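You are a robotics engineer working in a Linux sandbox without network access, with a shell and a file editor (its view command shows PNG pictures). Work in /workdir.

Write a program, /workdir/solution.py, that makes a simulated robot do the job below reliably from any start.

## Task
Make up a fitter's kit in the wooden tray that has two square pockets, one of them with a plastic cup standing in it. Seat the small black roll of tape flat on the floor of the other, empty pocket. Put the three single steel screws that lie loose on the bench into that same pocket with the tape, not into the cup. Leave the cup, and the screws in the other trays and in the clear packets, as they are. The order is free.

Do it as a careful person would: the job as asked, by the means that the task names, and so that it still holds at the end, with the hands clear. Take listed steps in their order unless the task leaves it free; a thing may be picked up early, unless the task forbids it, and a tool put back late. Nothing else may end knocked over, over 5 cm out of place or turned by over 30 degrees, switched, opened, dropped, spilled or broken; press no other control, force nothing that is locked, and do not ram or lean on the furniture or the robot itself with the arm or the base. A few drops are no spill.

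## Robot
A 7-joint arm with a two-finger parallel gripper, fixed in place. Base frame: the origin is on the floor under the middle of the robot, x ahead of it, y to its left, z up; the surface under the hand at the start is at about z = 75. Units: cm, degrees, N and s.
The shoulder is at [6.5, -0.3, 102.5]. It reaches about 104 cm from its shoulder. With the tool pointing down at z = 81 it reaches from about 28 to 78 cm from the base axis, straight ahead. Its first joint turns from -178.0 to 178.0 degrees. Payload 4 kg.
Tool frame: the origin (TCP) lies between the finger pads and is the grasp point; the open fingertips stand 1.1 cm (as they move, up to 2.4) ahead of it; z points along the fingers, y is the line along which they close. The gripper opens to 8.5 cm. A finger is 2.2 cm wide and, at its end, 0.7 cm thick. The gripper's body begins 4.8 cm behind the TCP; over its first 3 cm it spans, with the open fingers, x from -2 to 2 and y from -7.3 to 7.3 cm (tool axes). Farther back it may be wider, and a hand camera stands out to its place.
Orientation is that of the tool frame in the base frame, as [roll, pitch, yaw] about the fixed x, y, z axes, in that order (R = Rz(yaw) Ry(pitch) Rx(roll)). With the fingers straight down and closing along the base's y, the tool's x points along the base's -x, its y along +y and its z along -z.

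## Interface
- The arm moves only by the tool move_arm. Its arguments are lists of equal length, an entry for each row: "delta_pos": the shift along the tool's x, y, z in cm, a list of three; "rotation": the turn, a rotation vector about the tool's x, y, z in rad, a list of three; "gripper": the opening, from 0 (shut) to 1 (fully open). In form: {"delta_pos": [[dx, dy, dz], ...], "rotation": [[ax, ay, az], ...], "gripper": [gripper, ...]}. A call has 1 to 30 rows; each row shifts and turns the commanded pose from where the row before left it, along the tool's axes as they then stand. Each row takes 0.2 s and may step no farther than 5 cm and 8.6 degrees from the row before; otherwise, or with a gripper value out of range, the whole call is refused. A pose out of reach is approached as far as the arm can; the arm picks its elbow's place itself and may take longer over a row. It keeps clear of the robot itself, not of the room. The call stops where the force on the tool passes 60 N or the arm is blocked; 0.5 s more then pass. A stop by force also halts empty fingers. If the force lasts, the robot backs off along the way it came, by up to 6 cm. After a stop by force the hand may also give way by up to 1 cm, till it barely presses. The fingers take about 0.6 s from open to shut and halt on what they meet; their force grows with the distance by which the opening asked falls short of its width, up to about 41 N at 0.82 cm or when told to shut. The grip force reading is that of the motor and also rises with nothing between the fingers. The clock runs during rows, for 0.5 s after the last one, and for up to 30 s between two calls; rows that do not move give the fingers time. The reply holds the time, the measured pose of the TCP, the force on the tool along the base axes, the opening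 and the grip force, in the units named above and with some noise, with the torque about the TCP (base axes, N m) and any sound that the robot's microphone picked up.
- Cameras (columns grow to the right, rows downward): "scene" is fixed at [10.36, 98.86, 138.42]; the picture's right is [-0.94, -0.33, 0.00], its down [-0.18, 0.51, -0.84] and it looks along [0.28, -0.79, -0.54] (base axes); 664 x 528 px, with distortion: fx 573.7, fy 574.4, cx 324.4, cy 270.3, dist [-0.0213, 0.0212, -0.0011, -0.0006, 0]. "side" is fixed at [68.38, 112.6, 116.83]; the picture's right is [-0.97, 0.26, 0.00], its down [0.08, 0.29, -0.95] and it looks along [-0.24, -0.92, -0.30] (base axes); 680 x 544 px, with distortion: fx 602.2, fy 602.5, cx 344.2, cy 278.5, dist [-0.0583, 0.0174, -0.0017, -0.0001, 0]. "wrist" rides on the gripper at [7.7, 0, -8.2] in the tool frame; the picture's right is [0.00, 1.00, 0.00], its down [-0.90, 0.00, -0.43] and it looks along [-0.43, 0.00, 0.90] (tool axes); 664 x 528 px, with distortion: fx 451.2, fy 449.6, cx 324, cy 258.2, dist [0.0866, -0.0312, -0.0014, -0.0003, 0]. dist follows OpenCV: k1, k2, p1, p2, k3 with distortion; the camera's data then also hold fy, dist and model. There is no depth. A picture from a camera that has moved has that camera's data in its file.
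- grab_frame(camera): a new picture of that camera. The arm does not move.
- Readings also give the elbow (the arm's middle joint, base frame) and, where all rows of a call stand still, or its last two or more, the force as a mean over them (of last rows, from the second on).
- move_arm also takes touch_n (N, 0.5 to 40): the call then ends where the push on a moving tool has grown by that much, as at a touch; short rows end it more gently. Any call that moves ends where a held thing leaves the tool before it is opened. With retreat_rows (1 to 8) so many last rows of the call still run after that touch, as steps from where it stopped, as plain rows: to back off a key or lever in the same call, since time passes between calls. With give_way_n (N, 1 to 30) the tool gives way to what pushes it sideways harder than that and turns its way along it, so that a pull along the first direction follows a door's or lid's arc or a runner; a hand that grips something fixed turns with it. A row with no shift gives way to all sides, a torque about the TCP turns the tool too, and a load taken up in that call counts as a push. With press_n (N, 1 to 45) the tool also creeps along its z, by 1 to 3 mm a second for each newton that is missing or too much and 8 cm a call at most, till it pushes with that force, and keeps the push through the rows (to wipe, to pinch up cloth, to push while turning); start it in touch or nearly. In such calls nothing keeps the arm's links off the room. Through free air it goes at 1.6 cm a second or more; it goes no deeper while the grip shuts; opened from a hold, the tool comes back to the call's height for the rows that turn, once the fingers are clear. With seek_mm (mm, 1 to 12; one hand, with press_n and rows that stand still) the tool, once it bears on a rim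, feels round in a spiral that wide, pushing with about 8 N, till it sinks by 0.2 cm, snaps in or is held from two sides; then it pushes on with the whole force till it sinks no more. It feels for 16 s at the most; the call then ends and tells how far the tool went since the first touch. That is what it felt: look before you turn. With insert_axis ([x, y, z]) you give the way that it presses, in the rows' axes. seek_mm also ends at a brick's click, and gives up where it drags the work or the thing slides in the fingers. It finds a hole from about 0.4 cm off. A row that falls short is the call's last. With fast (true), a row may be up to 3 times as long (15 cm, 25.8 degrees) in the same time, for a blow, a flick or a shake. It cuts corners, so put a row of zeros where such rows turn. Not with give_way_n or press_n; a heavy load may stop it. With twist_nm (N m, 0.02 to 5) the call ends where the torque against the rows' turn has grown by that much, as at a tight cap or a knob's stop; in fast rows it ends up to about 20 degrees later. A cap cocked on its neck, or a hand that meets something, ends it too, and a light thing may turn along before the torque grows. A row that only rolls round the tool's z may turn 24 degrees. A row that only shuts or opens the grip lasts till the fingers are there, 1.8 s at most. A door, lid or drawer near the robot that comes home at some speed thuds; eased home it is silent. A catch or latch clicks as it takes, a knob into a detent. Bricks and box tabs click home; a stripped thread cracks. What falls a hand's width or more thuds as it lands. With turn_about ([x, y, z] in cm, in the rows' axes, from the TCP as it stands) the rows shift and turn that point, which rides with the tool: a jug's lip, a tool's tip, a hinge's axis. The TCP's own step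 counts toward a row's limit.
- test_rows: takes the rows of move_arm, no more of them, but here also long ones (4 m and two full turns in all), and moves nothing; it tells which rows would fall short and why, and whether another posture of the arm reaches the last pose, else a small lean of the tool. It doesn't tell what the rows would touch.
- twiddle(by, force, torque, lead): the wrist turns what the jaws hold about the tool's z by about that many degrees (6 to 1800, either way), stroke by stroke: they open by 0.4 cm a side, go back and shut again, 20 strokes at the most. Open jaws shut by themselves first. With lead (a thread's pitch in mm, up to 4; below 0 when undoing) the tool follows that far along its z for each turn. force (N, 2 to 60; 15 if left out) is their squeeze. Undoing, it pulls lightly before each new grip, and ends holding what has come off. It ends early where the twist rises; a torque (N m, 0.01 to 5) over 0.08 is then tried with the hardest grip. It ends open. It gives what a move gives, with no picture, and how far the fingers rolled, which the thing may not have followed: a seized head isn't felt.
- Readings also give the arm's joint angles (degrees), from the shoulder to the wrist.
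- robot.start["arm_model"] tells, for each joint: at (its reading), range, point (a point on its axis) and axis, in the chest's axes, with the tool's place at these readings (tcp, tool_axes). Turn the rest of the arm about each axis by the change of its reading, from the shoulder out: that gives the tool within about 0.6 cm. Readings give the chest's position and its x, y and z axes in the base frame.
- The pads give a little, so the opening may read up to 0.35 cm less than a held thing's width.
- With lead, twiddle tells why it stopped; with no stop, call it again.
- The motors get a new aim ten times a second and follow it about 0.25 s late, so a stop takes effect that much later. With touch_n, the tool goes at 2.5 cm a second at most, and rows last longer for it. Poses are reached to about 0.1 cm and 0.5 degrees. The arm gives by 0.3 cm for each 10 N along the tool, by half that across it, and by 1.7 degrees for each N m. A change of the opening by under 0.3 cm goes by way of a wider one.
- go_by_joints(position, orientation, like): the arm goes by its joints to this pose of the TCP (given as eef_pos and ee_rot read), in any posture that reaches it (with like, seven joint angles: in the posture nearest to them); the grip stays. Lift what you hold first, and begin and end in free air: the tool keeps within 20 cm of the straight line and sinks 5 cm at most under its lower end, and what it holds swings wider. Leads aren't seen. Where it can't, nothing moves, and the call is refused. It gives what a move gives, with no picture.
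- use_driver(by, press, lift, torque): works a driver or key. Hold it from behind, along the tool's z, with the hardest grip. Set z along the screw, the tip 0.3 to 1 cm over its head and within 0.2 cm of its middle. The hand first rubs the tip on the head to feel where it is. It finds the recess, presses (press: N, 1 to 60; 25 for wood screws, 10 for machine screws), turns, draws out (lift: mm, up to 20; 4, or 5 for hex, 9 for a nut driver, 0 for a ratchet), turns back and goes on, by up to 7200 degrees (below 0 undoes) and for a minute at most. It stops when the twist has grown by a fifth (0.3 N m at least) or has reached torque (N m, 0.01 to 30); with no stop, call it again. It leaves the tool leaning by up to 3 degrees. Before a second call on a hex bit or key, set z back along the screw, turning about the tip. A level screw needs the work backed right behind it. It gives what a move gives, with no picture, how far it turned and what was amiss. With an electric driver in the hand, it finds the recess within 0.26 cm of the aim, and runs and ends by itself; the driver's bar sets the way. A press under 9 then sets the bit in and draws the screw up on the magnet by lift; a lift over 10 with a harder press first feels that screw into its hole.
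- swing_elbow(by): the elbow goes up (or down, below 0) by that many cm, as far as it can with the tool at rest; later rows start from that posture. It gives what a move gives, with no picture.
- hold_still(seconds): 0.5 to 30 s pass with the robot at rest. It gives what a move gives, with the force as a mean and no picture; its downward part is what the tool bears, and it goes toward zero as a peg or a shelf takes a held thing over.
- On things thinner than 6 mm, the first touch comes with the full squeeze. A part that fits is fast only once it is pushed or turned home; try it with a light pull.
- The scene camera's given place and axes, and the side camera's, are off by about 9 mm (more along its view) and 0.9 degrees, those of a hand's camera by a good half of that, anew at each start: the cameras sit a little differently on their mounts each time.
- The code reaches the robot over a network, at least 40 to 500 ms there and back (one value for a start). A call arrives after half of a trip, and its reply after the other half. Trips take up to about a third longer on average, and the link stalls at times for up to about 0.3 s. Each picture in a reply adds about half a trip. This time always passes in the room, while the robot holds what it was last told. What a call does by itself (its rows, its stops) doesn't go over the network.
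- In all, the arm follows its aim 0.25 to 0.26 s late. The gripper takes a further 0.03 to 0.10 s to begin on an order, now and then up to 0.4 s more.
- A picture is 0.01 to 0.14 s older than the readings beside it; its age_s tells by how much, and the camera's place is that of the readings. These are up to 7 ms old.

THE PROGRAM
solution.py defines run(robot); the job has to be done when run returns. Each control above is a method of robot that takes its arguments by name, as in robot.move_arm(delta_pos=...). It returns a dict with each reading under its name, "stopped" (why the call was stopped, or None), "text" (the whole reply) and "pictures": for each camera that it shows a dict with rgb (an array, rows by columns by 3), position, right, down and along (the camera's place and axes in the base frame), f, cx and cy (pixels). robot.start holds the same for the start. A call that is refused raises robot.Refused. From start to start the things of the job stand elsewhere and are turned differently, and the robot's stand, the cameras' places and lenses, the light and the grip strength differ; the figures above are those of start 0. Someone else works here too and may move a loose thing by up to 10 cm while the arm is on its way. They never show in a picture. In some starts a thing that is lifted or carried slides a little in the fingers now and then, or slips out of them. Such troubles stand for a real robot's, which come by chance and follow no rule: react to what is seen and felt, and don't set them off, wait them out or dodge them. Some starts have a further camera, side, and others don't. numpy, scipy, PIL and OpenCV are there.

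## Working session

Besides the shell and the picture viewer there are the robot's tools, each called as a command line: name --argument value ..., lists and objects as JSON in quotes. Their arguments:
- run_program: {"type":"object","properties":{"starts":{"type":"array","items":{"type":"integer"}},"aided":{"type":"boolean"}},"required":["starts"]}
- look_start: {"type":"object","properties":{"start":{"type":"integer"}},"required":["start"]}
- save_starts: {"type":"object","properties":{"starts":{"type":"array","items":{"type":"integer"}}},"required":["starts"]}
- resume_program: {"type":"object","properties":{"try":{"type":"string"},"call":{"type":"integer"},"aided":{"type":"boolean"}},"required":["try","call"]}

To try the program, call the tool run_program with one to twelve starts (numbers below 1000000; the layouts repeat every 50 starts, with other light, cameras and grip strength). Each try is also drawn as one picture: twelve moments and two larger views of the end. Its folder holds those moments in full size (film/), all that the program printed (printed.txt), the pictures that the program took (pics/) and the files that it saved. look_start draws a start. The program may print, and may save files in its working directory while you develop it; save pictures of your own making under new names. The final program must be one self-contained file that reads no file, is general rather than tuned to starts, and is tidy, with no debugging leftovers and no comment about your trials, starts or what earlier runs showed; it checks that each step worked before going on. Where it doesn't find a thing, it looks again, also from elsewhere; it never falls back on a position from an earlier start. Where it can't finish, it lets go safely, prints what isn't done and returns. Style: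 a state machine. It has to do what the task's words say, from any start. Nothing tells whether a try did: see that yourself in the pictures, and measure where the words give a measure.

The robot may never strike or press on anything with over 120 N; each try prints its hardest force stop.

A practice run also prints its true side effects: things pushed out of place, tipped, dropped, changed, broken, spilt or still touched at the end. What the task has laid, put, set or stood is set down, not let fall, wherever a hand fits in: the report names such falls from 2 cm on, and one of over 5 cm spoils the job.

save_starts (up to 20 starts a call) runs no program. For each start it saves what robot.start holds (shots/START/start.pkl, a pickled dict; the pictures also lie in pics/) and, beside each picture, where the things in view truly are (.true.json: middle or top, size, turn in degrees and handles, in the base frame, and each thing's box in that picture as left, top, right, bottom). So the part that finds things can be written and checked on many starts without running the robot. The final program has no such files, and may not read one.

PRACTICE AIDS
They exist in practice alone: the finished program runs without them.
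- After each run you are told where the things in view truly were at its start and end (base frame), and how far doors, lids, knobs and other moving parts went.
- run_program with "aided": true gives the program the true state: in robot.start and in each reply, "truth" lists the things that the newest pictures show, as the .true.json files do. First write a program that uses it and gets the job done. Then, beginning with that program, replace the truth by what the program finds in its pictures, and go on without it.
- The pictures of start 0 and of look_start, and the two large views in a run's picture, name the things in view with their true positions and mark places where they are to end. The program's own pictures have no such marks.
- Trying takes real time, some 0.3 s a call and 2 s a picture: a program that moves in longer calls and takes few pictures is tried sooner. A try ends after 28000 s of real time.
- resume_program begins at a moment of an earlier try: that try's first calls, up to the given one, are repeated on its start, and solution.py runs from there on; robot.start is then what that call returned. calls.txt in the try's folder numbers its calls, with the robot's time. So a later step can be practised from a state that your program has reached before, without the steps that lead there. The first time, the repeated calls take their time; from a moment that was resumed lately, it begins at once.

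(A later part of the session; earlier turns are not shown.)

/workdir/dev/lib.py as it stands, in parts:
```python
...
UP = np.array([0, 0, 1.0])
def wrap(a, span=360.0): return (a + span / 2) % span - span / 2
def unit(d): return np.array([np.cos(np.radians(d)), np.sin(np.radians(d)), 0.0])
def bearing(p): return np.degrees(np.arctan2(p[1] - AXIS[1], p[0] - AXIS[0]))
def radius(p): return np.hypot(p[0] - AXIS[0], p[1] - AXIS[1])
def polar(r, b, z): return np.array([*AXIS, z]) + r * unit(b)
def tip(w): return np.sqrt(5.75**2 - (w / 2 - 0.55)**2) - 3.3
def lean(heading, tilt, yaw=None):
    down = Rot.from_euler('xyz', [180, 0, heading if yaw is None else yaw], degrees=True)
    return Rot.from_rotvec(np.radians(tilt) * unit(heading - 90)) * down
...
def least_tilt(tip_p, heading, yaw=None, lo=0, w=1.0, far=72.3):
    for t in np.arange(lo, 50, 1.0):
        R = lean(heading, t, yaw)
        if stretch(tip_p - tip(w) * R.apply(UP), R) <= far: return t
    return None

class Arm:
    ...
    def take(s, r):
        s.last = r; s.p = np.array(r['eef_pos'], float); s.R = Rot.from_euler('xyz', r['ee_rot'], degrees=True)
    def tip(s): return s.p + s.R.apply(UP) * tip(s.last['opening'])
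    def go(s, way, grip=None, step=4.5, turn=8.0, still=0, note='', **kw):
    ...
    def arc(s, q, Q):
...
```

run_program --starts '[6]' --aided true

```text
start 6: the program ran to its end; ended at 626 s after 360 calls; force stops 0; side effects: screw on the floor; screw on the floor; screw was dropped, not set down; screw was let fall 75 cm into its place; picture: runs/009_start6/film.png
truly, at the start (base frame, cm): black insulating tape middle [28.7, 55.8, 75.9], turned 37.0 degrees; divided wooden tray near part top [81.5, 17.7, 75.7], turned 11.0 degrees; screw middle [39.4, 53.9, 75.2], turned -136.0 degrees; screw middle [35.0, 36.2, 75.2], turned -173.0 degrees; screw middle [38.5, 38.4, 75.2], turned -87.0 degrees; earbud case lid middle [39.9, 18.2, 77.4], turned to -0.0 degrees (shut 0.0, open 100.0); earbud case middle [39.9, 18.4, 76.0], turned -42.0 degrees; black phone middle [49.9, 15.1, 75.9], turned -71.0 degrees; green bottle cap middle [49.1, 26.2, 76.2], turned -90.0 degrees; fennel sachet middle [50.5, 26.1, 75.4], its own corners [[46.4, 29.6, 75.4], [46.4, 22.6, 75.4], [54.5, 22.6, 75.4], [54.5, 29.6, 75.4]], 100% lying open; blanking plate middle [50.6, 30.0, 76.5], turned -180.0 degrees; blanking plate middle [45.4, 32.4, 76.8], turned 180.0 degrees; blanking plate middle [51.8, 33.5, 78.2], turned -97.0 degrees; small oil bottle middle [60.3, 19.7, 76.5], turned 111.0 degrees; blanking plate middle [50.3, 32.7, 76.6], turned 37.0 degrees; spare phone middle [31.4, 28.2, 75.5], turned -82.0 degrees
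truly, at the end (base frame, cm): black insulating tape middle [28.7, 55.8, 75.9], turned 37.0 degrees; divided wooden tray near part top [81.5, 17.7, 75.7], turned 11.0 degrees; screw middle [-28.9, 32.3, 0.2], turned -157.0 degrees; screw middle [38.1, 51.9, 75.2], turned -159.0 degrees; screw middle [-25.1, 42.7, 0.2], turned 161.0 degrees; blanking plate middle [45.4, 32.4, 76.8], turned 180.0 degrees; blanking plate middle [51.8, 33.5, 78.2], turned -97.0 degrees; blanking plate middle [50.3, 32.7, 76.6], turned 37.0 degrees; packed screw middle [61.2, 57.4, 75.5], turned -76.0 degrees; wrapped screw packet middle [61.6, 57.4, 75.7], its own corners [[63.4, 55.9, 75.7], [62.5, 59.6, 75.6], [59.7, 58.9, 75.7], [60.7, 55.2, 75.7]], 100% lying open; blanking plate middle [54.2, 33.9, 76.4], turned -96.0 degrees; clear switch sleeve middle [62.4, 54.2, 76.1], its own corners [[66.0, 49.1, 76.2], [62.8, 60.6, 75.9], [58.9, 59.6, 75.9], [61.9, 48.0, 76.2]], 83% lying open; packed screw middle [62.0, 57.3, 75.5], turned 112.0 degrees; piano switch rocker middle [62.9, 52.3, 77.1], turned to 0.0 degrees (shut 0.0, open 10.0); wrapped piano switch middle [62.9, 52.3, 76.1], turned 105.0 degrees; spare phone middle [31.4, 28.2, 75.5], turned -82.0 degrees
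truly, parts that move: earbud case lid turns from 0 (shut) to 100 (open) degrees: -0 at the start, -0 to -0 on the way, -0 at the end; piano switch rocker turns from 0 (shut) to 10 (open) degrees: 0 at the start, 0 to 0 on the way, 0 at the end
```

```bash
cd /workdir; cat runs/009*/out.txt | sort -k1,1 -k3,3n 
```

```text
B dx -0.1 dy -0.01 dt 1.6 F 0.1 open 0.60 0.60 f 36 35 z 0.31 tl 0>7 OK
B dx -0.1 dy -0.23 dt 1.5 F 0.9 open 0.51 0.51 f 35 36 z 0.43 tl 0>35 OK
B dx -0.1 dy -0.29 dt 1.4 F -0.5 open 0.60 0.60 f 36 36 z 0.19 tl 0>3 OK
B dx 0.2 dy -0.08 dt 1.6 F 0.8 open 0.59 0.59 f 35 36 z 0.32 tl 0>8 OK
B dx 0.2 dy 0.07 dt 1.4 F -0.4 open 0.58 0.58 f 36 36 z 0.26 tl 0>5 OK
B dx 0.2 dy 0.15 dt 1.6 F 2.4 open 0.49 0.49 f 35 35 z 0.14 tl 0>25 OK
B dx 0.2 dy 0.29 dt 1.5 F 1.2 open 0.49 0.49 f 36 36 z 0.17 tl 0>28 OK
B dx 0.5 dy -0.08 dt 1.4 F 0.7 open 0.61 0.61 f 36 36 z 0.28 tl 0>62 OK
B dx 0.5 dy -0.17 dt 1.4 F 0.2 open 0.53 0.53 f 35 35 z 0.36 tl 0>35 OK
B dx 0.5 dy -0.29 dt 1.6 F 1.5 open 0.51 0.51 f 35 35 z 0.88 tl 0>31 OK
B dx 0.5 dy 0.08 dt 1.6 F 0.1 open 0.54 0.54 f 35 36 z 0.23 tl 0>90 OK
B dx 0.5 dy 0.10 dt 1.9 F -0.3 open 0.59 0.59 f 36 36 z 0.24 tl 0>6 OK
C dx -0.1 dy 0.12 dt 2.9 F -0.9 open 0.58 0.58 f 35 35 z 0.90 tl 0>7 OK
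C dx -0.1 dy 0.13 dt 3.1 F -0.6 open 0.50 0.50 f 36 35 z 0.25 tl 0>33 OK
C dx -0.1 dy 0.16 dt 3.6 F 0.2 open 0.49 0.49 f 36 36 z 0.32 tl 0>91 OK
C dx 0.2 dy -0.01 dt 3.1 F 0.2 open 0.52 0.52 f 36 35 z 0.26 tl 0>91 OK
C dx 0.2 dy -0.10 dt 3.3 F -0.2 open 0.61 0.61 f 36 36 z 0.28 tl 0>55 OK
C dx 0.2 dy -0.21 dt 3.0 F 0.2 open 0.60 0.60 f 36 36 z 0.23 tl 0>4 OK
C dx 0.2 dy 0.14 dt 2.8 F -0.3 open 0.59 0.59 f 36 37 z 0.28 tl 0>5 OK
C dx 0.2 dy 0.17 dt 3.0 F -0.4 open 0.60 0.60 f 35 36 z 0.63 tl 0>9 OK
C dx 0.5 dy -0.13 dt 3.3 F 0.2 open 0.61 0.61 f 36 36 z 0.29 tl 0>6 OK
C dx 0.5 dy -0.18 dt 3.5 F 0.4 open 0.59 0.59 f 36 36 z 0.34 tl 0>59 OK
C dx 0.5 dy 0.28 dt 3.3 F 2.1 open 0.49 0.49 f 36 35 z 0.22 tl 0>25 OK
C dx 0.5 dy 0.29 dt 3.1 F 1.0 open 0.52 0.52 f 36 35 z 0.22 tl 0>25 OK
D dx -0.1 dy 0.17 dt 2.3 F 1.1 open 0.51 0.51 f 36 36 z 0.23 tl 0>26 OK
D dx -0.1 dy 0.24 dt 2.3 F 2.6 open 0.57 0.57 f 35 35 z 0.17 tl 0>78 OK
D dx 0.2 dy -0.12 dt 2.5 F 2.1 open 0.50 0.50 f 36 35 z 0.25 tl 0>33 OK
D dx 0.2 dy -0.18 dt 2.3 F 0.1 open 0.50 0.50 f 36 36 z 0.32 tl 0>87 OK
D dx 0.2 dy 0.07 dt 2.4 F 0.0 open 0.61 0.61 f 36 36 z 0.22 tl 0>9 OK
D dx 0.2 dy 0.14 dt 2.3 F 0.9 open 0.52 0.52 f 21 21 z 0.24 tl 0>86 OK
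D dx 0.2 dy 0.24 dt 2.3 F 0.2 open 0.59 0.59 f 36 36 z 0.24 tl 0>59 OK
D dx 0.2 dy 0.24 dt 2.4 F 0.5 open 0.61 0.61 f 36 36 z 0.25 tl 0>5 OK
D dx 0.2 dy 0.27 dt 2.4 F -0.2 open 0.53 0.53 f 36 36 z 0.34 tl 0>26 OK
D dx 0.5 dy 0.08 dt 2.3 F 0.1 open 0.50 0.50 f 35 35 z 0.81 tl 0>90 OK
D dx 0.5 dy 0.16 dt 2.4 F -0.6 open 0.60 0.60 f 36 36 z 0.18 tl 0>4 OK
D dx 0.5 dy 0.27 dt 2.3 F 1.0 open 0.54 0.54 f 36 36 z 0.27 tl 0>30 OK
E dx -0.1 dy -0.29 dt 1.9 F 2.0 open 0.53 0.53 f 36 36 z 0.12 tl 0>23 OK
E dx -0.1 dy 0.07 dt 2.2 F 0.4 open 0.62 0.62 f 35 36 z 0.24 tl 0>7 OK
E dx 0.2 dy -0.22 dt 1.7 F 4.1 open 0.51 0.51 f 34 34 z 0.03 tl 0>71 OK
E dx 0.2 dy -0.26 dt 1.8 F 0.5 open 0.61 0.61 f 36 36 z 0.24 tl 0>59 OK
E dx 0.2 dy 0.01 dt 2.0 F -0.3 open 0.56 0.56 f 36 36 z 0.25 tl 0>60 OK
E dx 0.2 dy 0.09 dt 1.8 F -0.1 open 0.59 0.54 f 24 35 z 0.25 tl 0>35 OK
E dx 0.2 dy 0.11 dt 1.8 F -0.7 open 0.59 0.59 f 36 36 z 0.18 tl 0>4 OK
E dx 0.2 dy 0.27 dt 2.6 F -0.5 open 0.60 0.60 f 36 36 z 0.29 tl 0>5 OK
E dx 0.2 dy 0.29 dt 2.4 F -0.3 open 0.60 0.60 f 35 36 z 0.49 tl 0>4 OK
E dx 0.5 dy -0.09 dt 2.3 F -0.4 open 0.60 0.60 f 36 36 z 0.30 tl 0>4 OK
E dx 0.5 dy -0.22 dt 2.2 F -0.9 open 0.53 0.53 f 35 35 z 0.43 tl 0>90 OK
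E dx 0.5 dy 0.24 dt 1.7 F 0.5 open 0.61 0.61 f 36 36 z 0.28 tl 0>121 OK
F dx -0.1 dy -0.09 dt 4.0 F -0.9 open 0.00 0.00 f 31 30 z -1.83 tl 0>5 FAIL
F dx -0.1 dy -0.13 dt 3.7 F 1.4 open 0.51 0.51 f 35 36 z 0.22 tl 0>26 OK
F dx -0.1 dy -0.18 dt 3.5 F -0.2 open 0.61 0.61 f 36 36 z 0.31 tl 0>61 OK
F dx 0.2 dy -0.05 dt 4.3 F -0.1 open 0.58 0.58 f 35 36 z 0.27 tl 0>65 OK
F dx 0.2 dy -0.15 dt 3.8 F 1.5 open 0.52 0.52 f 35 35 z 0.14 tl 0>24 OK
F dx 0.2 dy 0.12 dt 4.1 F -0.3 open 0.61 0.61 f 36 36 z 0.27 tl 0>5 OK
F dx 0.2 dy 0.19 dt 3.3 F 0.9 open 0.61 0.61 f 36 36 z 0.31 tl 0>7 OK
F dx 0.5 dy -0.03 dt 2.9 F 0.1 open 0.21 0.00 f 0 30 z -1.77 tl 0>5 FAIL
F dx 0.5 dy -0.21 dt 3.9 F 2.3 open 0.52 0.52 f 36 35 z 0.19 tl 0>25 OK
F dx 0.5 dy 0.09 dt 3.9 F 0.1 open 0.49 0.49 f 36 35 z 0.41 tl 0>92 OK
F dx 0.5 dy 0.24 dt 3.5 F 1.0 open 0.52 0.52 f 36 36 z 0.23 tl 0>27 OK
F dx 0.5 dy 0.24 dt 4.2 F -0.1 open 0.61 0.61 f 36 36 z 0.26 tl 0>62 OK
```

```bash
cd /workdir; cp dev/lib.py solution.py; cat >> solution.py <<'EOF'
import io, contextlib
SCH={'A':[1.7],'B':[1.6],'C':[1.45],'D':[2.0,2.0,1.62]}
def run(robot):
    a = Arm(robot); rng=np.random.default_rng(int(robot.start['eef_pos'][0]*100)); out=[]; log=[]
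    def at(t, R, w): return (t - tip(w) * R.apply(UP), R)
    p, R = polar(50, 55, 100), lean(55, 20)
    a.take(robot.go_by_joints(position=p.tolist(), orientation=R.as_euler('xyz', degrees=True).tolist(), like=[55, 15, 0, 85, 0, 55, 0]))
    def screws(): return [t for t in a.last['truth'] if t['name']=='screw']
    a.last['truth']=robot.grab_frame(camera='wrist')['truth']
    x=min(screws(),key=lambda t:np.linalg.norm(np.array(t['centre'][:2])-[38,52]))
    for n in range(48):
      with contextlib.redirect_stdout(io.StringIO()):
        p=np.array(x['centre']); b=bearing(p); dx=rng.uniform(-.3,.3); dy=rng.uniform(-.3,.3); da=rng.uniform(-9,9); s='ABCD'[n%4]
        R=lean(b,0,b+wrap(x['yaw']+90+da-b,180)); w=2.9
        g=np.array([*p[:2],75.0])+unit(x['yaw'])*dx+unit(x['yaw']+90)*dy
        a.go([at(g+UP*2,R,w),at(g+UP*0.7,R,w)],grip=w)
        a.go([at(g-UP*0.5,R,w)],step=0.2,touch_n=2.5)
        rows=SCH[s]+[SCH[s][-1]]*2; t0=a.last['t']
        a.take(robot.move_arm(delta_pos=[[0,0,0]]*len(rows),rotation=[[0,0,0]]*len(rows),gripper=[v/8.5 for v in rows])); a.grip=rows[-1]
        r=a.last; F=r['contact_force'][2]; o1=r['opening']; f1=r['finger_force']; dt=r['t']-t0
        r=a.go([(a.p+UP*1.5,a.R),(a.p+UP*1.5+[0,4,0],a.R),(a.p+UP*1.5,a.R)]); o2=r['opening']
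        y=min(screws(),key=lambda t:np.linalg.norm(np.array(t['centre'])-p)); ok=y['centre'][2]>76.2; zz=y['centre'][2]-a.tip()[2]; an=wrap(y['yaw']-x['yaw']-da)
        if n<8 or not ok: robot.grab_frame(camera='wrist')
        if ok:
            Q=lean(b+rng.uniform(-60,60),0); T=np.array([38,52,a.tip()[2]])
            a.go([at(T,Q,o2),at(T-UP*1.35,Q,o2)])
        a.go([(a.p,a.R),(a.p,a.R),(a.p,a.R),(a.p+UP*3,a.R)],grip=2.6)
        x=min(screws(),key=lambda t:np.linalg.norm(np.array(t['centre'])-a.tip()))
      out.append('%s dx %.1f da %2d dt %.1f F %.1f open %.2f %.2f f %.0f %.0f z %.2f an %d tl %d %s %s'%(s,dx,da,dt,F,o1,o2,f1,r['finger_force'],zz,an,y['tilt'],'OK' if ok else 'FAIL', '' if ok else np.round(np.array(y['centre'])-p,1)))
      if x['centre'][2]>76: out.append('STUCK '+s); break
    open('out.txt','w').write('\n'.join(out)+'\n')
EOF
```

```text
(no output)
```

run_program --starts '[6]' --aided true

```text
start 6: the program ran to its end; ended at 458 s after 297 calls; force stops 0; side effects: none; picture: runs/010_start6/film.png
truly, at the start (base frame, cm): black insulating tape middle [28.7, 55.8, 75.9], turned 37.0 degrees; divided wooden tray near part top [81.5, 17.7, 75.7], turned 11.0 degrees; screw middle [39.4, 53.9, 75.2], turned -136.0 degrees; screw middle [35.0, 36.2, 75.2], turned -173.0 degrees; screw middle [38.5, 38.4, 75.2], turned -87.0 degrees; earbud case lid middle [39.9, 18.2, 77.4], turned to -0.0 degrees (shut 0.0, open 100.0); earbud case middle [39.9, 18.4, 76.0], turned -42.0 degrees; black phone middle [49.9, 15.1, 75.9], turned -71.0 degrees; green bottle cap middle [49.1, 26.2, 76.2], turned -90.0 degrees; fennel sachet middle [50.5, 26.1, 75.4], its own corners [[46.4, 29.6, 75.4], [46.4, 22.6,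 75.4], [54.5, 22.6, 75.4], [54.5, 29.6, 75.4]], 100% lying open; blanking plate middle [50.6, 30.0, 76.5], turned -180.0 degrees; blanking plate middle [45.4, 32.4, 76.8], turned 180.0 degrees; blanking plate middle [51.8, 33.5, 78.2], turned -97.0 degrees; small oil bottle middle [60.3, 19.7, 76.5], turned 111.0 degrees; blanking plate middle [50.3, 32.7, 76.6], turned 37.0 degrees; spare phone middle [31.4, 28.2, 75.5], turned -82.0 degrees
truly, at the end (base frame, cm): black insulating tape middle [28.7, 55.8, 75.9], turned 37.0 degrees; divided wooden tray near part top [81.5, 17.7, 75.7], turned 11.0 degrees; screw middle [37.9, 52.0, 75.2], turned 174.0 degrees; screw middle [35.0, 36.2, 75.2], turned -173.0 degrees; screw middle [38.5, 38.4, 75.2], turned -87.0 degrees; blanking plate middle [45.4, 32.4, 76.8], turned 180.0 degrees; blanking plate middle [51.8, 33.5, 78.2], turned -97.0 degrees; blanking plate middle [50.3, 32.7, 76.6], turned 37.0 degrees; packed screw middle [61.2, 57.4, 75.5], turned -76.0 degrees; blanking plate middle [54.2, 33.9, 76.4], turned -96.0 degrees; wrapped screw packet middle [61.6, 57.4, 75.7], its own corners [[63.4, 55.9, 75.7], [62.5, 59.6, 75.6], [59.7, 58.9, 75.7], [60.7, 55.2, 75.7]], 100% lying open; clear switch sleeve middle [62.4, 54.2, 76.1], its own corners [[66.0, 49.1, 76.2], [62.8, 60.6, 75.9], [58.9, 59.6, 75.9], [61.9, 48.0, 76.2]], 83% lying open; spare phone middle [31.4, 28.2, 75.5], turned -82.0 degrees; packed screw middle [62.0, 57.3, 75.5], turned 112.0 degrees; piano switch rocker middle [62.9, 52.3, 77.1], turned to 0.0 degrees (shut 0.0, open 10.0); wrapped piano switch middle [62.9, 52.3, 76.1], turned 105.0 degrees
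truly, parts that move: earbud case lid turns from 0 (shut) to 100 (open) degrees: -0 at the start, -0 to -0 on the way, -0 at the end; piano switch rocker turns from 0 (shut) to 10 (open) degrees: 0 at the start, 0 to 0 on the way, 0 at the end
```

```bash
cd /workdir; cat runs/010*/out.txt | sort -k1,1 -k5,5n 
```

```text
A dx -0.2 da -8 dt 1.4 F 0.3 open 1.82 1.82 f 2 2 z 0.24 an 5 tl 5 OK 
A dx 0.1 da -7 dt 1.3 F 1.4 open 1.81 1.81 f 2 2 z 0.22 an 4 tl 4 OK 
A dx 0.1 da -5 dt 1.4 F 0.9 open 1.82 1.82 f 2 2 z 0.25 an 4 tl 4 OK 
A dx 0.0 da -4 dt 1.4 F 1.0 open 1.78 1.78 f 4 4 z 0.35 an 2 tl 7 OK 
A dx -0.0 da -2 dt 1.4 F 2.7 open 1.78 1.78 f 2 1 z 0.25 an 1 tl 4 OK 
A dx 0.0 da -1 dt 1.4 F 0.5 open 1.81 1.81 f 4 4 z 0.26 an 1 tl 5 OK 
A dx -0.2 da  0 dt 1.4 F 1.1 open 1.80 1.80 f 2 2 z 0.52 an 0 tl 11 OK 
A dx -0.2 da  3 dt 1.4 F 2.4 open 1.81 1.81 f 1 1 z 0.25 an 0 tl 7 OK 
A dx -0.3 da  4 dt 1.3 F 1.2 open 1.81 1.81 f 3 3 z 0.33 an 3 tl 21 OK 
A dx -0.2 da  5 dt 1.4 F 1.2 open 1.80 1.80 f 2 2 z 0.31 an 3 tl 24 OK 
A dx -0.1 da  7 dt 1.4 F 1.3 open 1.81 1.81 f 4 4 z 0.24 an -3 tl 10 OK 
A dx -0.0 da  8 dt 1.3 F 1.7 open 1.80 1.80 f 4 4 z 0.24 an -7 tl 4 OK 
B dx 0.2 da -8 dt 1.4 F 3.2 open 1.81 1.81 f 6 6 z 0.23 an 4 tl 6 OK 
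B dx -0.0 da -7 dt 1.4 F 2.0 open 1.82 1.82 f 6 6 z 0.31 an 5 tl 4 OK 
B dx -0.0 da -6 dt 1.3 F 0.8 open 1.82 1.82 f 7 6 z 0.24 an 6 tl 6 OK 
B dx -0.1 da -6 dt 1.3 F 0.8 open 1.83 1.83 f 6 6 z 0.27 an 5 tl 6 OK 
B dx 0.2 da -5 dt 1.4 F 2.2 open 1.81 1.81 f 6 7 z 0.21 an 4 tl 6 OK 
B dx -0.2 da -3 dt 1.4 F 1.0 open 1.82 1.82 f 6 6 z 0.24 an 0 tl 11 OK 
B dx -0.2 da -2 dt 1.4 F 1.3 open 1.81 1.81 f 6 7 z 0.36 an 0 tl 14 OK 
B dx 0.1 da -1 dt 1.4 F 1.9 open 1.82 1.82 f 10 11 z 0.20 an 0 tl 6 OK 
B dx 0.2 da  3 dt 1.4 F 1.2 open 1.78 1.78 f 7 6 z 0.23 an -2 tl 5 OK 
B dx 0.1 da  4 dt 1.5 F 1.5 open 1.78 1.78 f 7 7 z 0.22 an -3 tl 4 OK 
B dx -0.1 da  5 dt 1.3 F 2.2 open 1.81 1.81 f 6 6 z 0.28 an -1 tl 11 OK 
B dx -0.0 da  7 dt 1.3 F 1.0 open 1.85 1.85 f 6 6 z 0.28 an -7 tl 6 OK 
C dx -0.0 da -8 dt 1.4 F 4.1 open 1.53 1.47 f 3 0 z -1.06 an 4 tl 5 FAIL [ 0.  -0.1  0. ]
C dx -0.2 da -8 dt 1.6 F 1.7 open 1.82 1.82 f 17 18 z 0.20 an 4 tl 5 OK 
C dx 0.1 da -8 dt 1.4 F 1.8 open 1.81 1.81 f 15 15 z 0.22 an 7 tl 4 OK 
C dx -0.3 da -3 dt 1.4 F 2.3 open 1.80 1.80 f 14 15 z 0.34 an -3 tl 20 OK 
C dx 0.3 da -1 dt 1.3 F 2.4 open 1.81 1.81 f 14 15 z 0.31 an 1 tl 5 OK 
C dx -0.1 da  0 dt 1.4 F 2.2 open 1.82 1.82 f 15 14 z 0.51 an 0 tl 7 OK 
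C dx -0.2 da  1 dt 1.4 F 2.5 open 1.78 1.78 f 18 18 z 0.34 an 3 tl 14 OK 
C dx 0.2 da  3 dt 1.4 F 2.3 open 1.81 1.81 f 15 15 z 0.32 an 0 tl 8 OK 
C dx 0.1 da  4 dt 1.4 F 2.0 open 1.83 1.83 f 17 17 z 0.18 an -3 tl 5 OK 
C dx 0.2 da  6 dt 1.4 F 2.8 open 1.79 1.79 f 14 14 z 0.21 an -3 tl 6 OK 
C dx 0.3 da  6 dt 1.4 F 2.5 open 1.79 1.79 f 14 14 z 0.18 an -4 tl 6 OK 
C dx 0.1 da  7 dt 1.3 F 1.9 open 1.82 1.82 f 14 14 z 0.27 an -5 tl 3 OK 
D dx 0.3 da -8 dt 2.0 F 2.6 open 1.81 1.81 f 7 8 z 0.30 an 7 tl 5 OK 
D dx 0.3 da -7 dt 2.0 F 1.9 open 1.78 1.78 f 5 6 z 0.24 an 2 tl 4 OK 
D dx 0.1 da -6 dt 2.0 F 1.6 open 1.81 1.81 f 8 9 z 0.26 an 5 tl 5 OK 
D dx 0.1 da -6 dt 2.0 F 2.7 open 1.81 1.81 f 5 5 z 0.27 an 5 tl 4 OK 
D dx 0.2 da -5 dt 1.7 F 1.6 open 1.81 1.81 f 6 6 z 0.25 an 5 tl 6 OK 
D dx -0.3 da -2 dt 1.7 F 1.7 open 1.82 1.82 f 5 6 z 0.22 an 0 tl 5 OK 
D dx 0.2 da -2 dt 1.7 F 3.0 open 1.80 1.80 f 5 5 z 0.22 an 0 tl 4 OK 
D dx 0.3 da  0 dt 1.8 F 2.8 open 1.79 1.79 f 5 5 z 0.34 an -1 tl 7 OK 
D dx -0.1 da  1 dt 1.8 F 2.5 open 1.79 1.79 f 9 9 z 0.22 an 0 tl 5 OK 
D dx -0.1 da  7 dt 2.5 F 1.5 open 1.81 1.81 f 8 8 z 0.24 an -4 tl 5 OK 
D dx 0.2 da  7 dt 2.0 F 3.0 open 1.80 1.80 f 8 8 z 0.21 an -5 tl 5 OK 
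D dx 0.2 da  7 dt 2.3 F 3.5 open 1.78 1.78 f 8 8 z 0.21 an -7 tl 4 OK 
```

```bash
cd /workdir; cp dev/lib.py dev/aided.py; cat >> dev/aided.py <<'EOF'
import sys, io, contextlib
def run(robot):
    buf = io.StringIO(); log = []
    try:
        with contextlib.redirect_stdout(buf): job(robot, log)
    finally:
        open('trace.txt', 'w').write(buf.getvalue()); pickle.dump(log, open('log.pkl', 'wb'))
        print([l[:60] for l in buf.getvalue().split('\n') if l[:4].isupper() and l[:4].isalpha()])

def job(robot, log):
    a = Arm(robot)
    def shot(note):
        r = robot.grab_frame(camera='wrist')
        log.append(dict(note=note, pic=r['pictures']['wrist'], truth=r['truth'], p=a.p, R=a.R.as_matrix(), opening=a.last['opening']))
        print('  shot', note, [(t['name'][:5], t['centre'], t['yaw'], t['tilt']) for t in r['truth'] if t['name'] in ('screw', 'black insulating tape', 'divided wooden tray')])
        return r['truth']
    def at(t, R, w): return (t - tip(w) * R.apply(UP), R)
    def reach(t, h, w=1.8, lo=0): return least_tilt(t, h, lo=lo, w=w, far=71.4)
    known = {}
    first = True
    for r, b, z, t in ((66, 62, 108, 30), (42, 62, 112, 25), (48, 36, 112, 25), (66, 10, 110, 36)):
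        p, R = polar(r, b, z), lean(b, t)
        if first:
            a.take(robot.go_by_joints(position=p.tolist(), orientation=R.as_euler('xyz', degrees=True).tolist(), like=[b, 15, 0, 85, 0, 55, 0])); first = False
        else: a.go(a.arc(p, R), note='survey')
        for x in shot('survey'):
            if x['name'] in ('screw', 'black insulating tape', 'divided wooden tray near part'):
                q = np.array(x.get('centre', x.get('top')))
                known = {k: v for k, v in known.items() if k[0] != x['name'] or np.linalg.norm(q - k[1]) > 1}
                known[(x['name'], tuple(q))] = x
    pk = [x for x in known.values() if 'near' in x['name']][0]
    c = np.array(pk['top']); hd = pk['yaw']; u = unit(hd); v = unit(hd + 90)
    for off, z, t, sp in ((-9, 96, 45, 0), (-2, 96, 25, -60), (1, 92, 30, 0)):
        a.go([(np.array([*(c + u * off)[:2], z]), lean(hd, t, hd + sp))], note='tray'); shot('tray')
    tape_tilt = reach(c - u * 0.8 + UP * 7, hd, 4.8, 6); screw_tilt = reach(c + u * 2.9 + UP * 6.5, hd, 1.8, 6)
    print('pocket', c, hd, tape_tilt, screw_tilt)
    todo = [x for x in known.values() if 'tape' in x['name']] + sorted([x for x in known.values() if x['name'] == 'screw'], key=lambda x: radius(x['centre']))
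    k = 0
    def nearest(tr, name, p):
        l = [x for x in tr if x['name'] == name and (np.linalg.norm(np.array(x['centre'])[:2] - c[:2]) > 6 or x['centre'][2] > 80)]
        return min(l, key=lambda x: np.linalg.norm(np.array(x['centre']) - p)) if l else None
    for x in todo:
        name = x['name']; is_tape = name != 'screw'
        for attempt in range(7):
            p = np.array(x['centre']); b = bearing(p)
            if p[2] < 74: print('LOST'); break
            g = np.array([*p[:2], 87.0]) - unit(b) * 2
            R = lean(b, reach(g, b, 8.5, 20 if radius(p) > 42 else 8))
            if a.tip()[2] < 84: a.go([(a.p + UP * 7 - unit(bearing(a.p)) * 2, a.R)])
            a.go(a.arc(*at(g, R, 8.5)), grip=8.5, note='look')
            x = nearest(shot('look ' + name), name, p) or x
            if np.linalg.norm(np.array(x['centre']) - p) > 0.5: print('MOVED at look', p, x['centre'])
            p = np.array(x['centre']); b = bearing(p); foot = x['foot_top_z'][0] if is_tape else p[2] - 0.2
            if is_tape:
                h = b if radius(p) > 40 else b - 80
                R = lean(h, max(tape_tilt, reach(p + UP * 3, h, 4.8))); w = 6.8; g = np.array([*(p + unit(h) * 0.5)[:2], foot + 1.1]); wf = 4.8
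            elif radius(p) > 71.5:
                print('DRAG', radius(p))
                g = np.array([*p[:2], foot]) + unit(b) * 2.6; R = lean(b, reach(g + UP * 3, b)); g = g + 1.1 * R.apply([1, 0, 0])
                a.go([at(g + UP * 3, R, 0.3)], grip=0.3, note='dhover'); shot('dhover')
                a.go([at(g + UP * 0.8, R, 0.3)]); a.go([at(g - UP * 0.5, R, 0.3)], step=0.2, touch_n=2.5, note='ddown')
                d = min(8, radius(p) - 69.5) + 2
                a.go([(a.p + UP * 0.1, a.R), (a.p + UP * 0.1 - unit(b) * d, a.R)], step=0.6, note='drag')
                a.go([(a.p + UP * 3 + unit(b), a.R)]); x = dict(x, centre=(p - unit(b) * (d - 2)).tolist())
                x = nearest(shot('dragged'), name, np.array(x['centre'])) or x; continue
            else:
                R = lean(b, 0, b + wrap(x['yaw'] + 90 - b, 180)); w = wf = 2.9; g = np.array([*p[:2], foot])
            a.go([at(g + UP * 3.5, R, wf)], grip=w, note='hover')
            x2 = nearest(shot('hover ' + name), name, p)
            if x2 is None or np.linalg.norm(np.array(x2['centre']) - p) > 0.3:
                print('MOVED at hover', p, x2 and x2['centre']); x = x2 or x; continue
            if is_tape:
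                a.go([at(g, R, wf)], step=0.5, touch_n=3, note='down')
            else:
                a.go([at(g + UP * 0.8, R, w)], note='near')
                a.go([at(g - UP * 0.6, R, w)], step=0.2, touch_n=2.5, note='down')
            a.go([(a.p, a.R)], grip=4.2 if is_tape else 1.6, still=2, note='shut')
            r = a.go([(a.p + UP * 2.5, a.R)], step=1.5, note='lift')
            x = nearest(shot('held ' + name), name, p) or x
            if x['centre'][2] < p[2] + 1.5: print('MISSED', name, p, x['centre']); continue
            R = lean(hd, tape_tilt if is_tape else screw_tilt); w = a.last['opening']; sn = np.sin(np.radians(screw_tilt))
            goal = c + (u * -0.8 + UP * 1.0 if is_tape else u * (2.9 - 0.2 * k) + UP * (0.2 + 1.1 * sn))
            over = np.array([*goal[:2], 82.8])
            gate = np.array([*(c - u * 13)[:2], 82.8])
            r = a.go([(a.p + (82.8 - a.tip()[2]) * UP - unit(b) * max(0, radius(a.p) - 68), a.R)], note='up')
            if not r['stopped']: r = a.go(a.arc(*at(gate, R, w)) + [at(over, R, w)], note='carry')
            x = nearest(shot('over ' + name), name, a.p) or x
            if r['stopped'] or x['centre'][2] < 80:
                robot.hold_still(seconds=1); x = nearest(shot('drop ' + name), name, a.p) or x; print('DROPPED', name, a.tip().round(1), x['centre'])
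                if np.linalg.norm(np.array(x['centre'])[:2] - p[:2]) < 0.01: break
                continue
            r = a.go([at(goal, R, w)], step=0.5, touch_n=2.5, note='lower')
            print('  rel', [(t['centre'], t['tilt']) for t in r['truth'] if t['name'] == name and np.linalg.norm(np.array(t['centre']) - a.tip()) < 3])
            a.go([(a.p + UP * 0.1, a.R)], grip=5.3 if is_tape else 2.3, still=2, note='open')
            a.go([at(over, R, w)], step=2, note='out')
            a.go([(np.array([*(c - u * 2)[:2], 89.0]), lean(hd, 30))], grip=8.5, note='check')
            shot('check ' + name)
            k += not is_tape
            break
EOF
cp dev/aided.py solution.py
```

```text
(no output)
```

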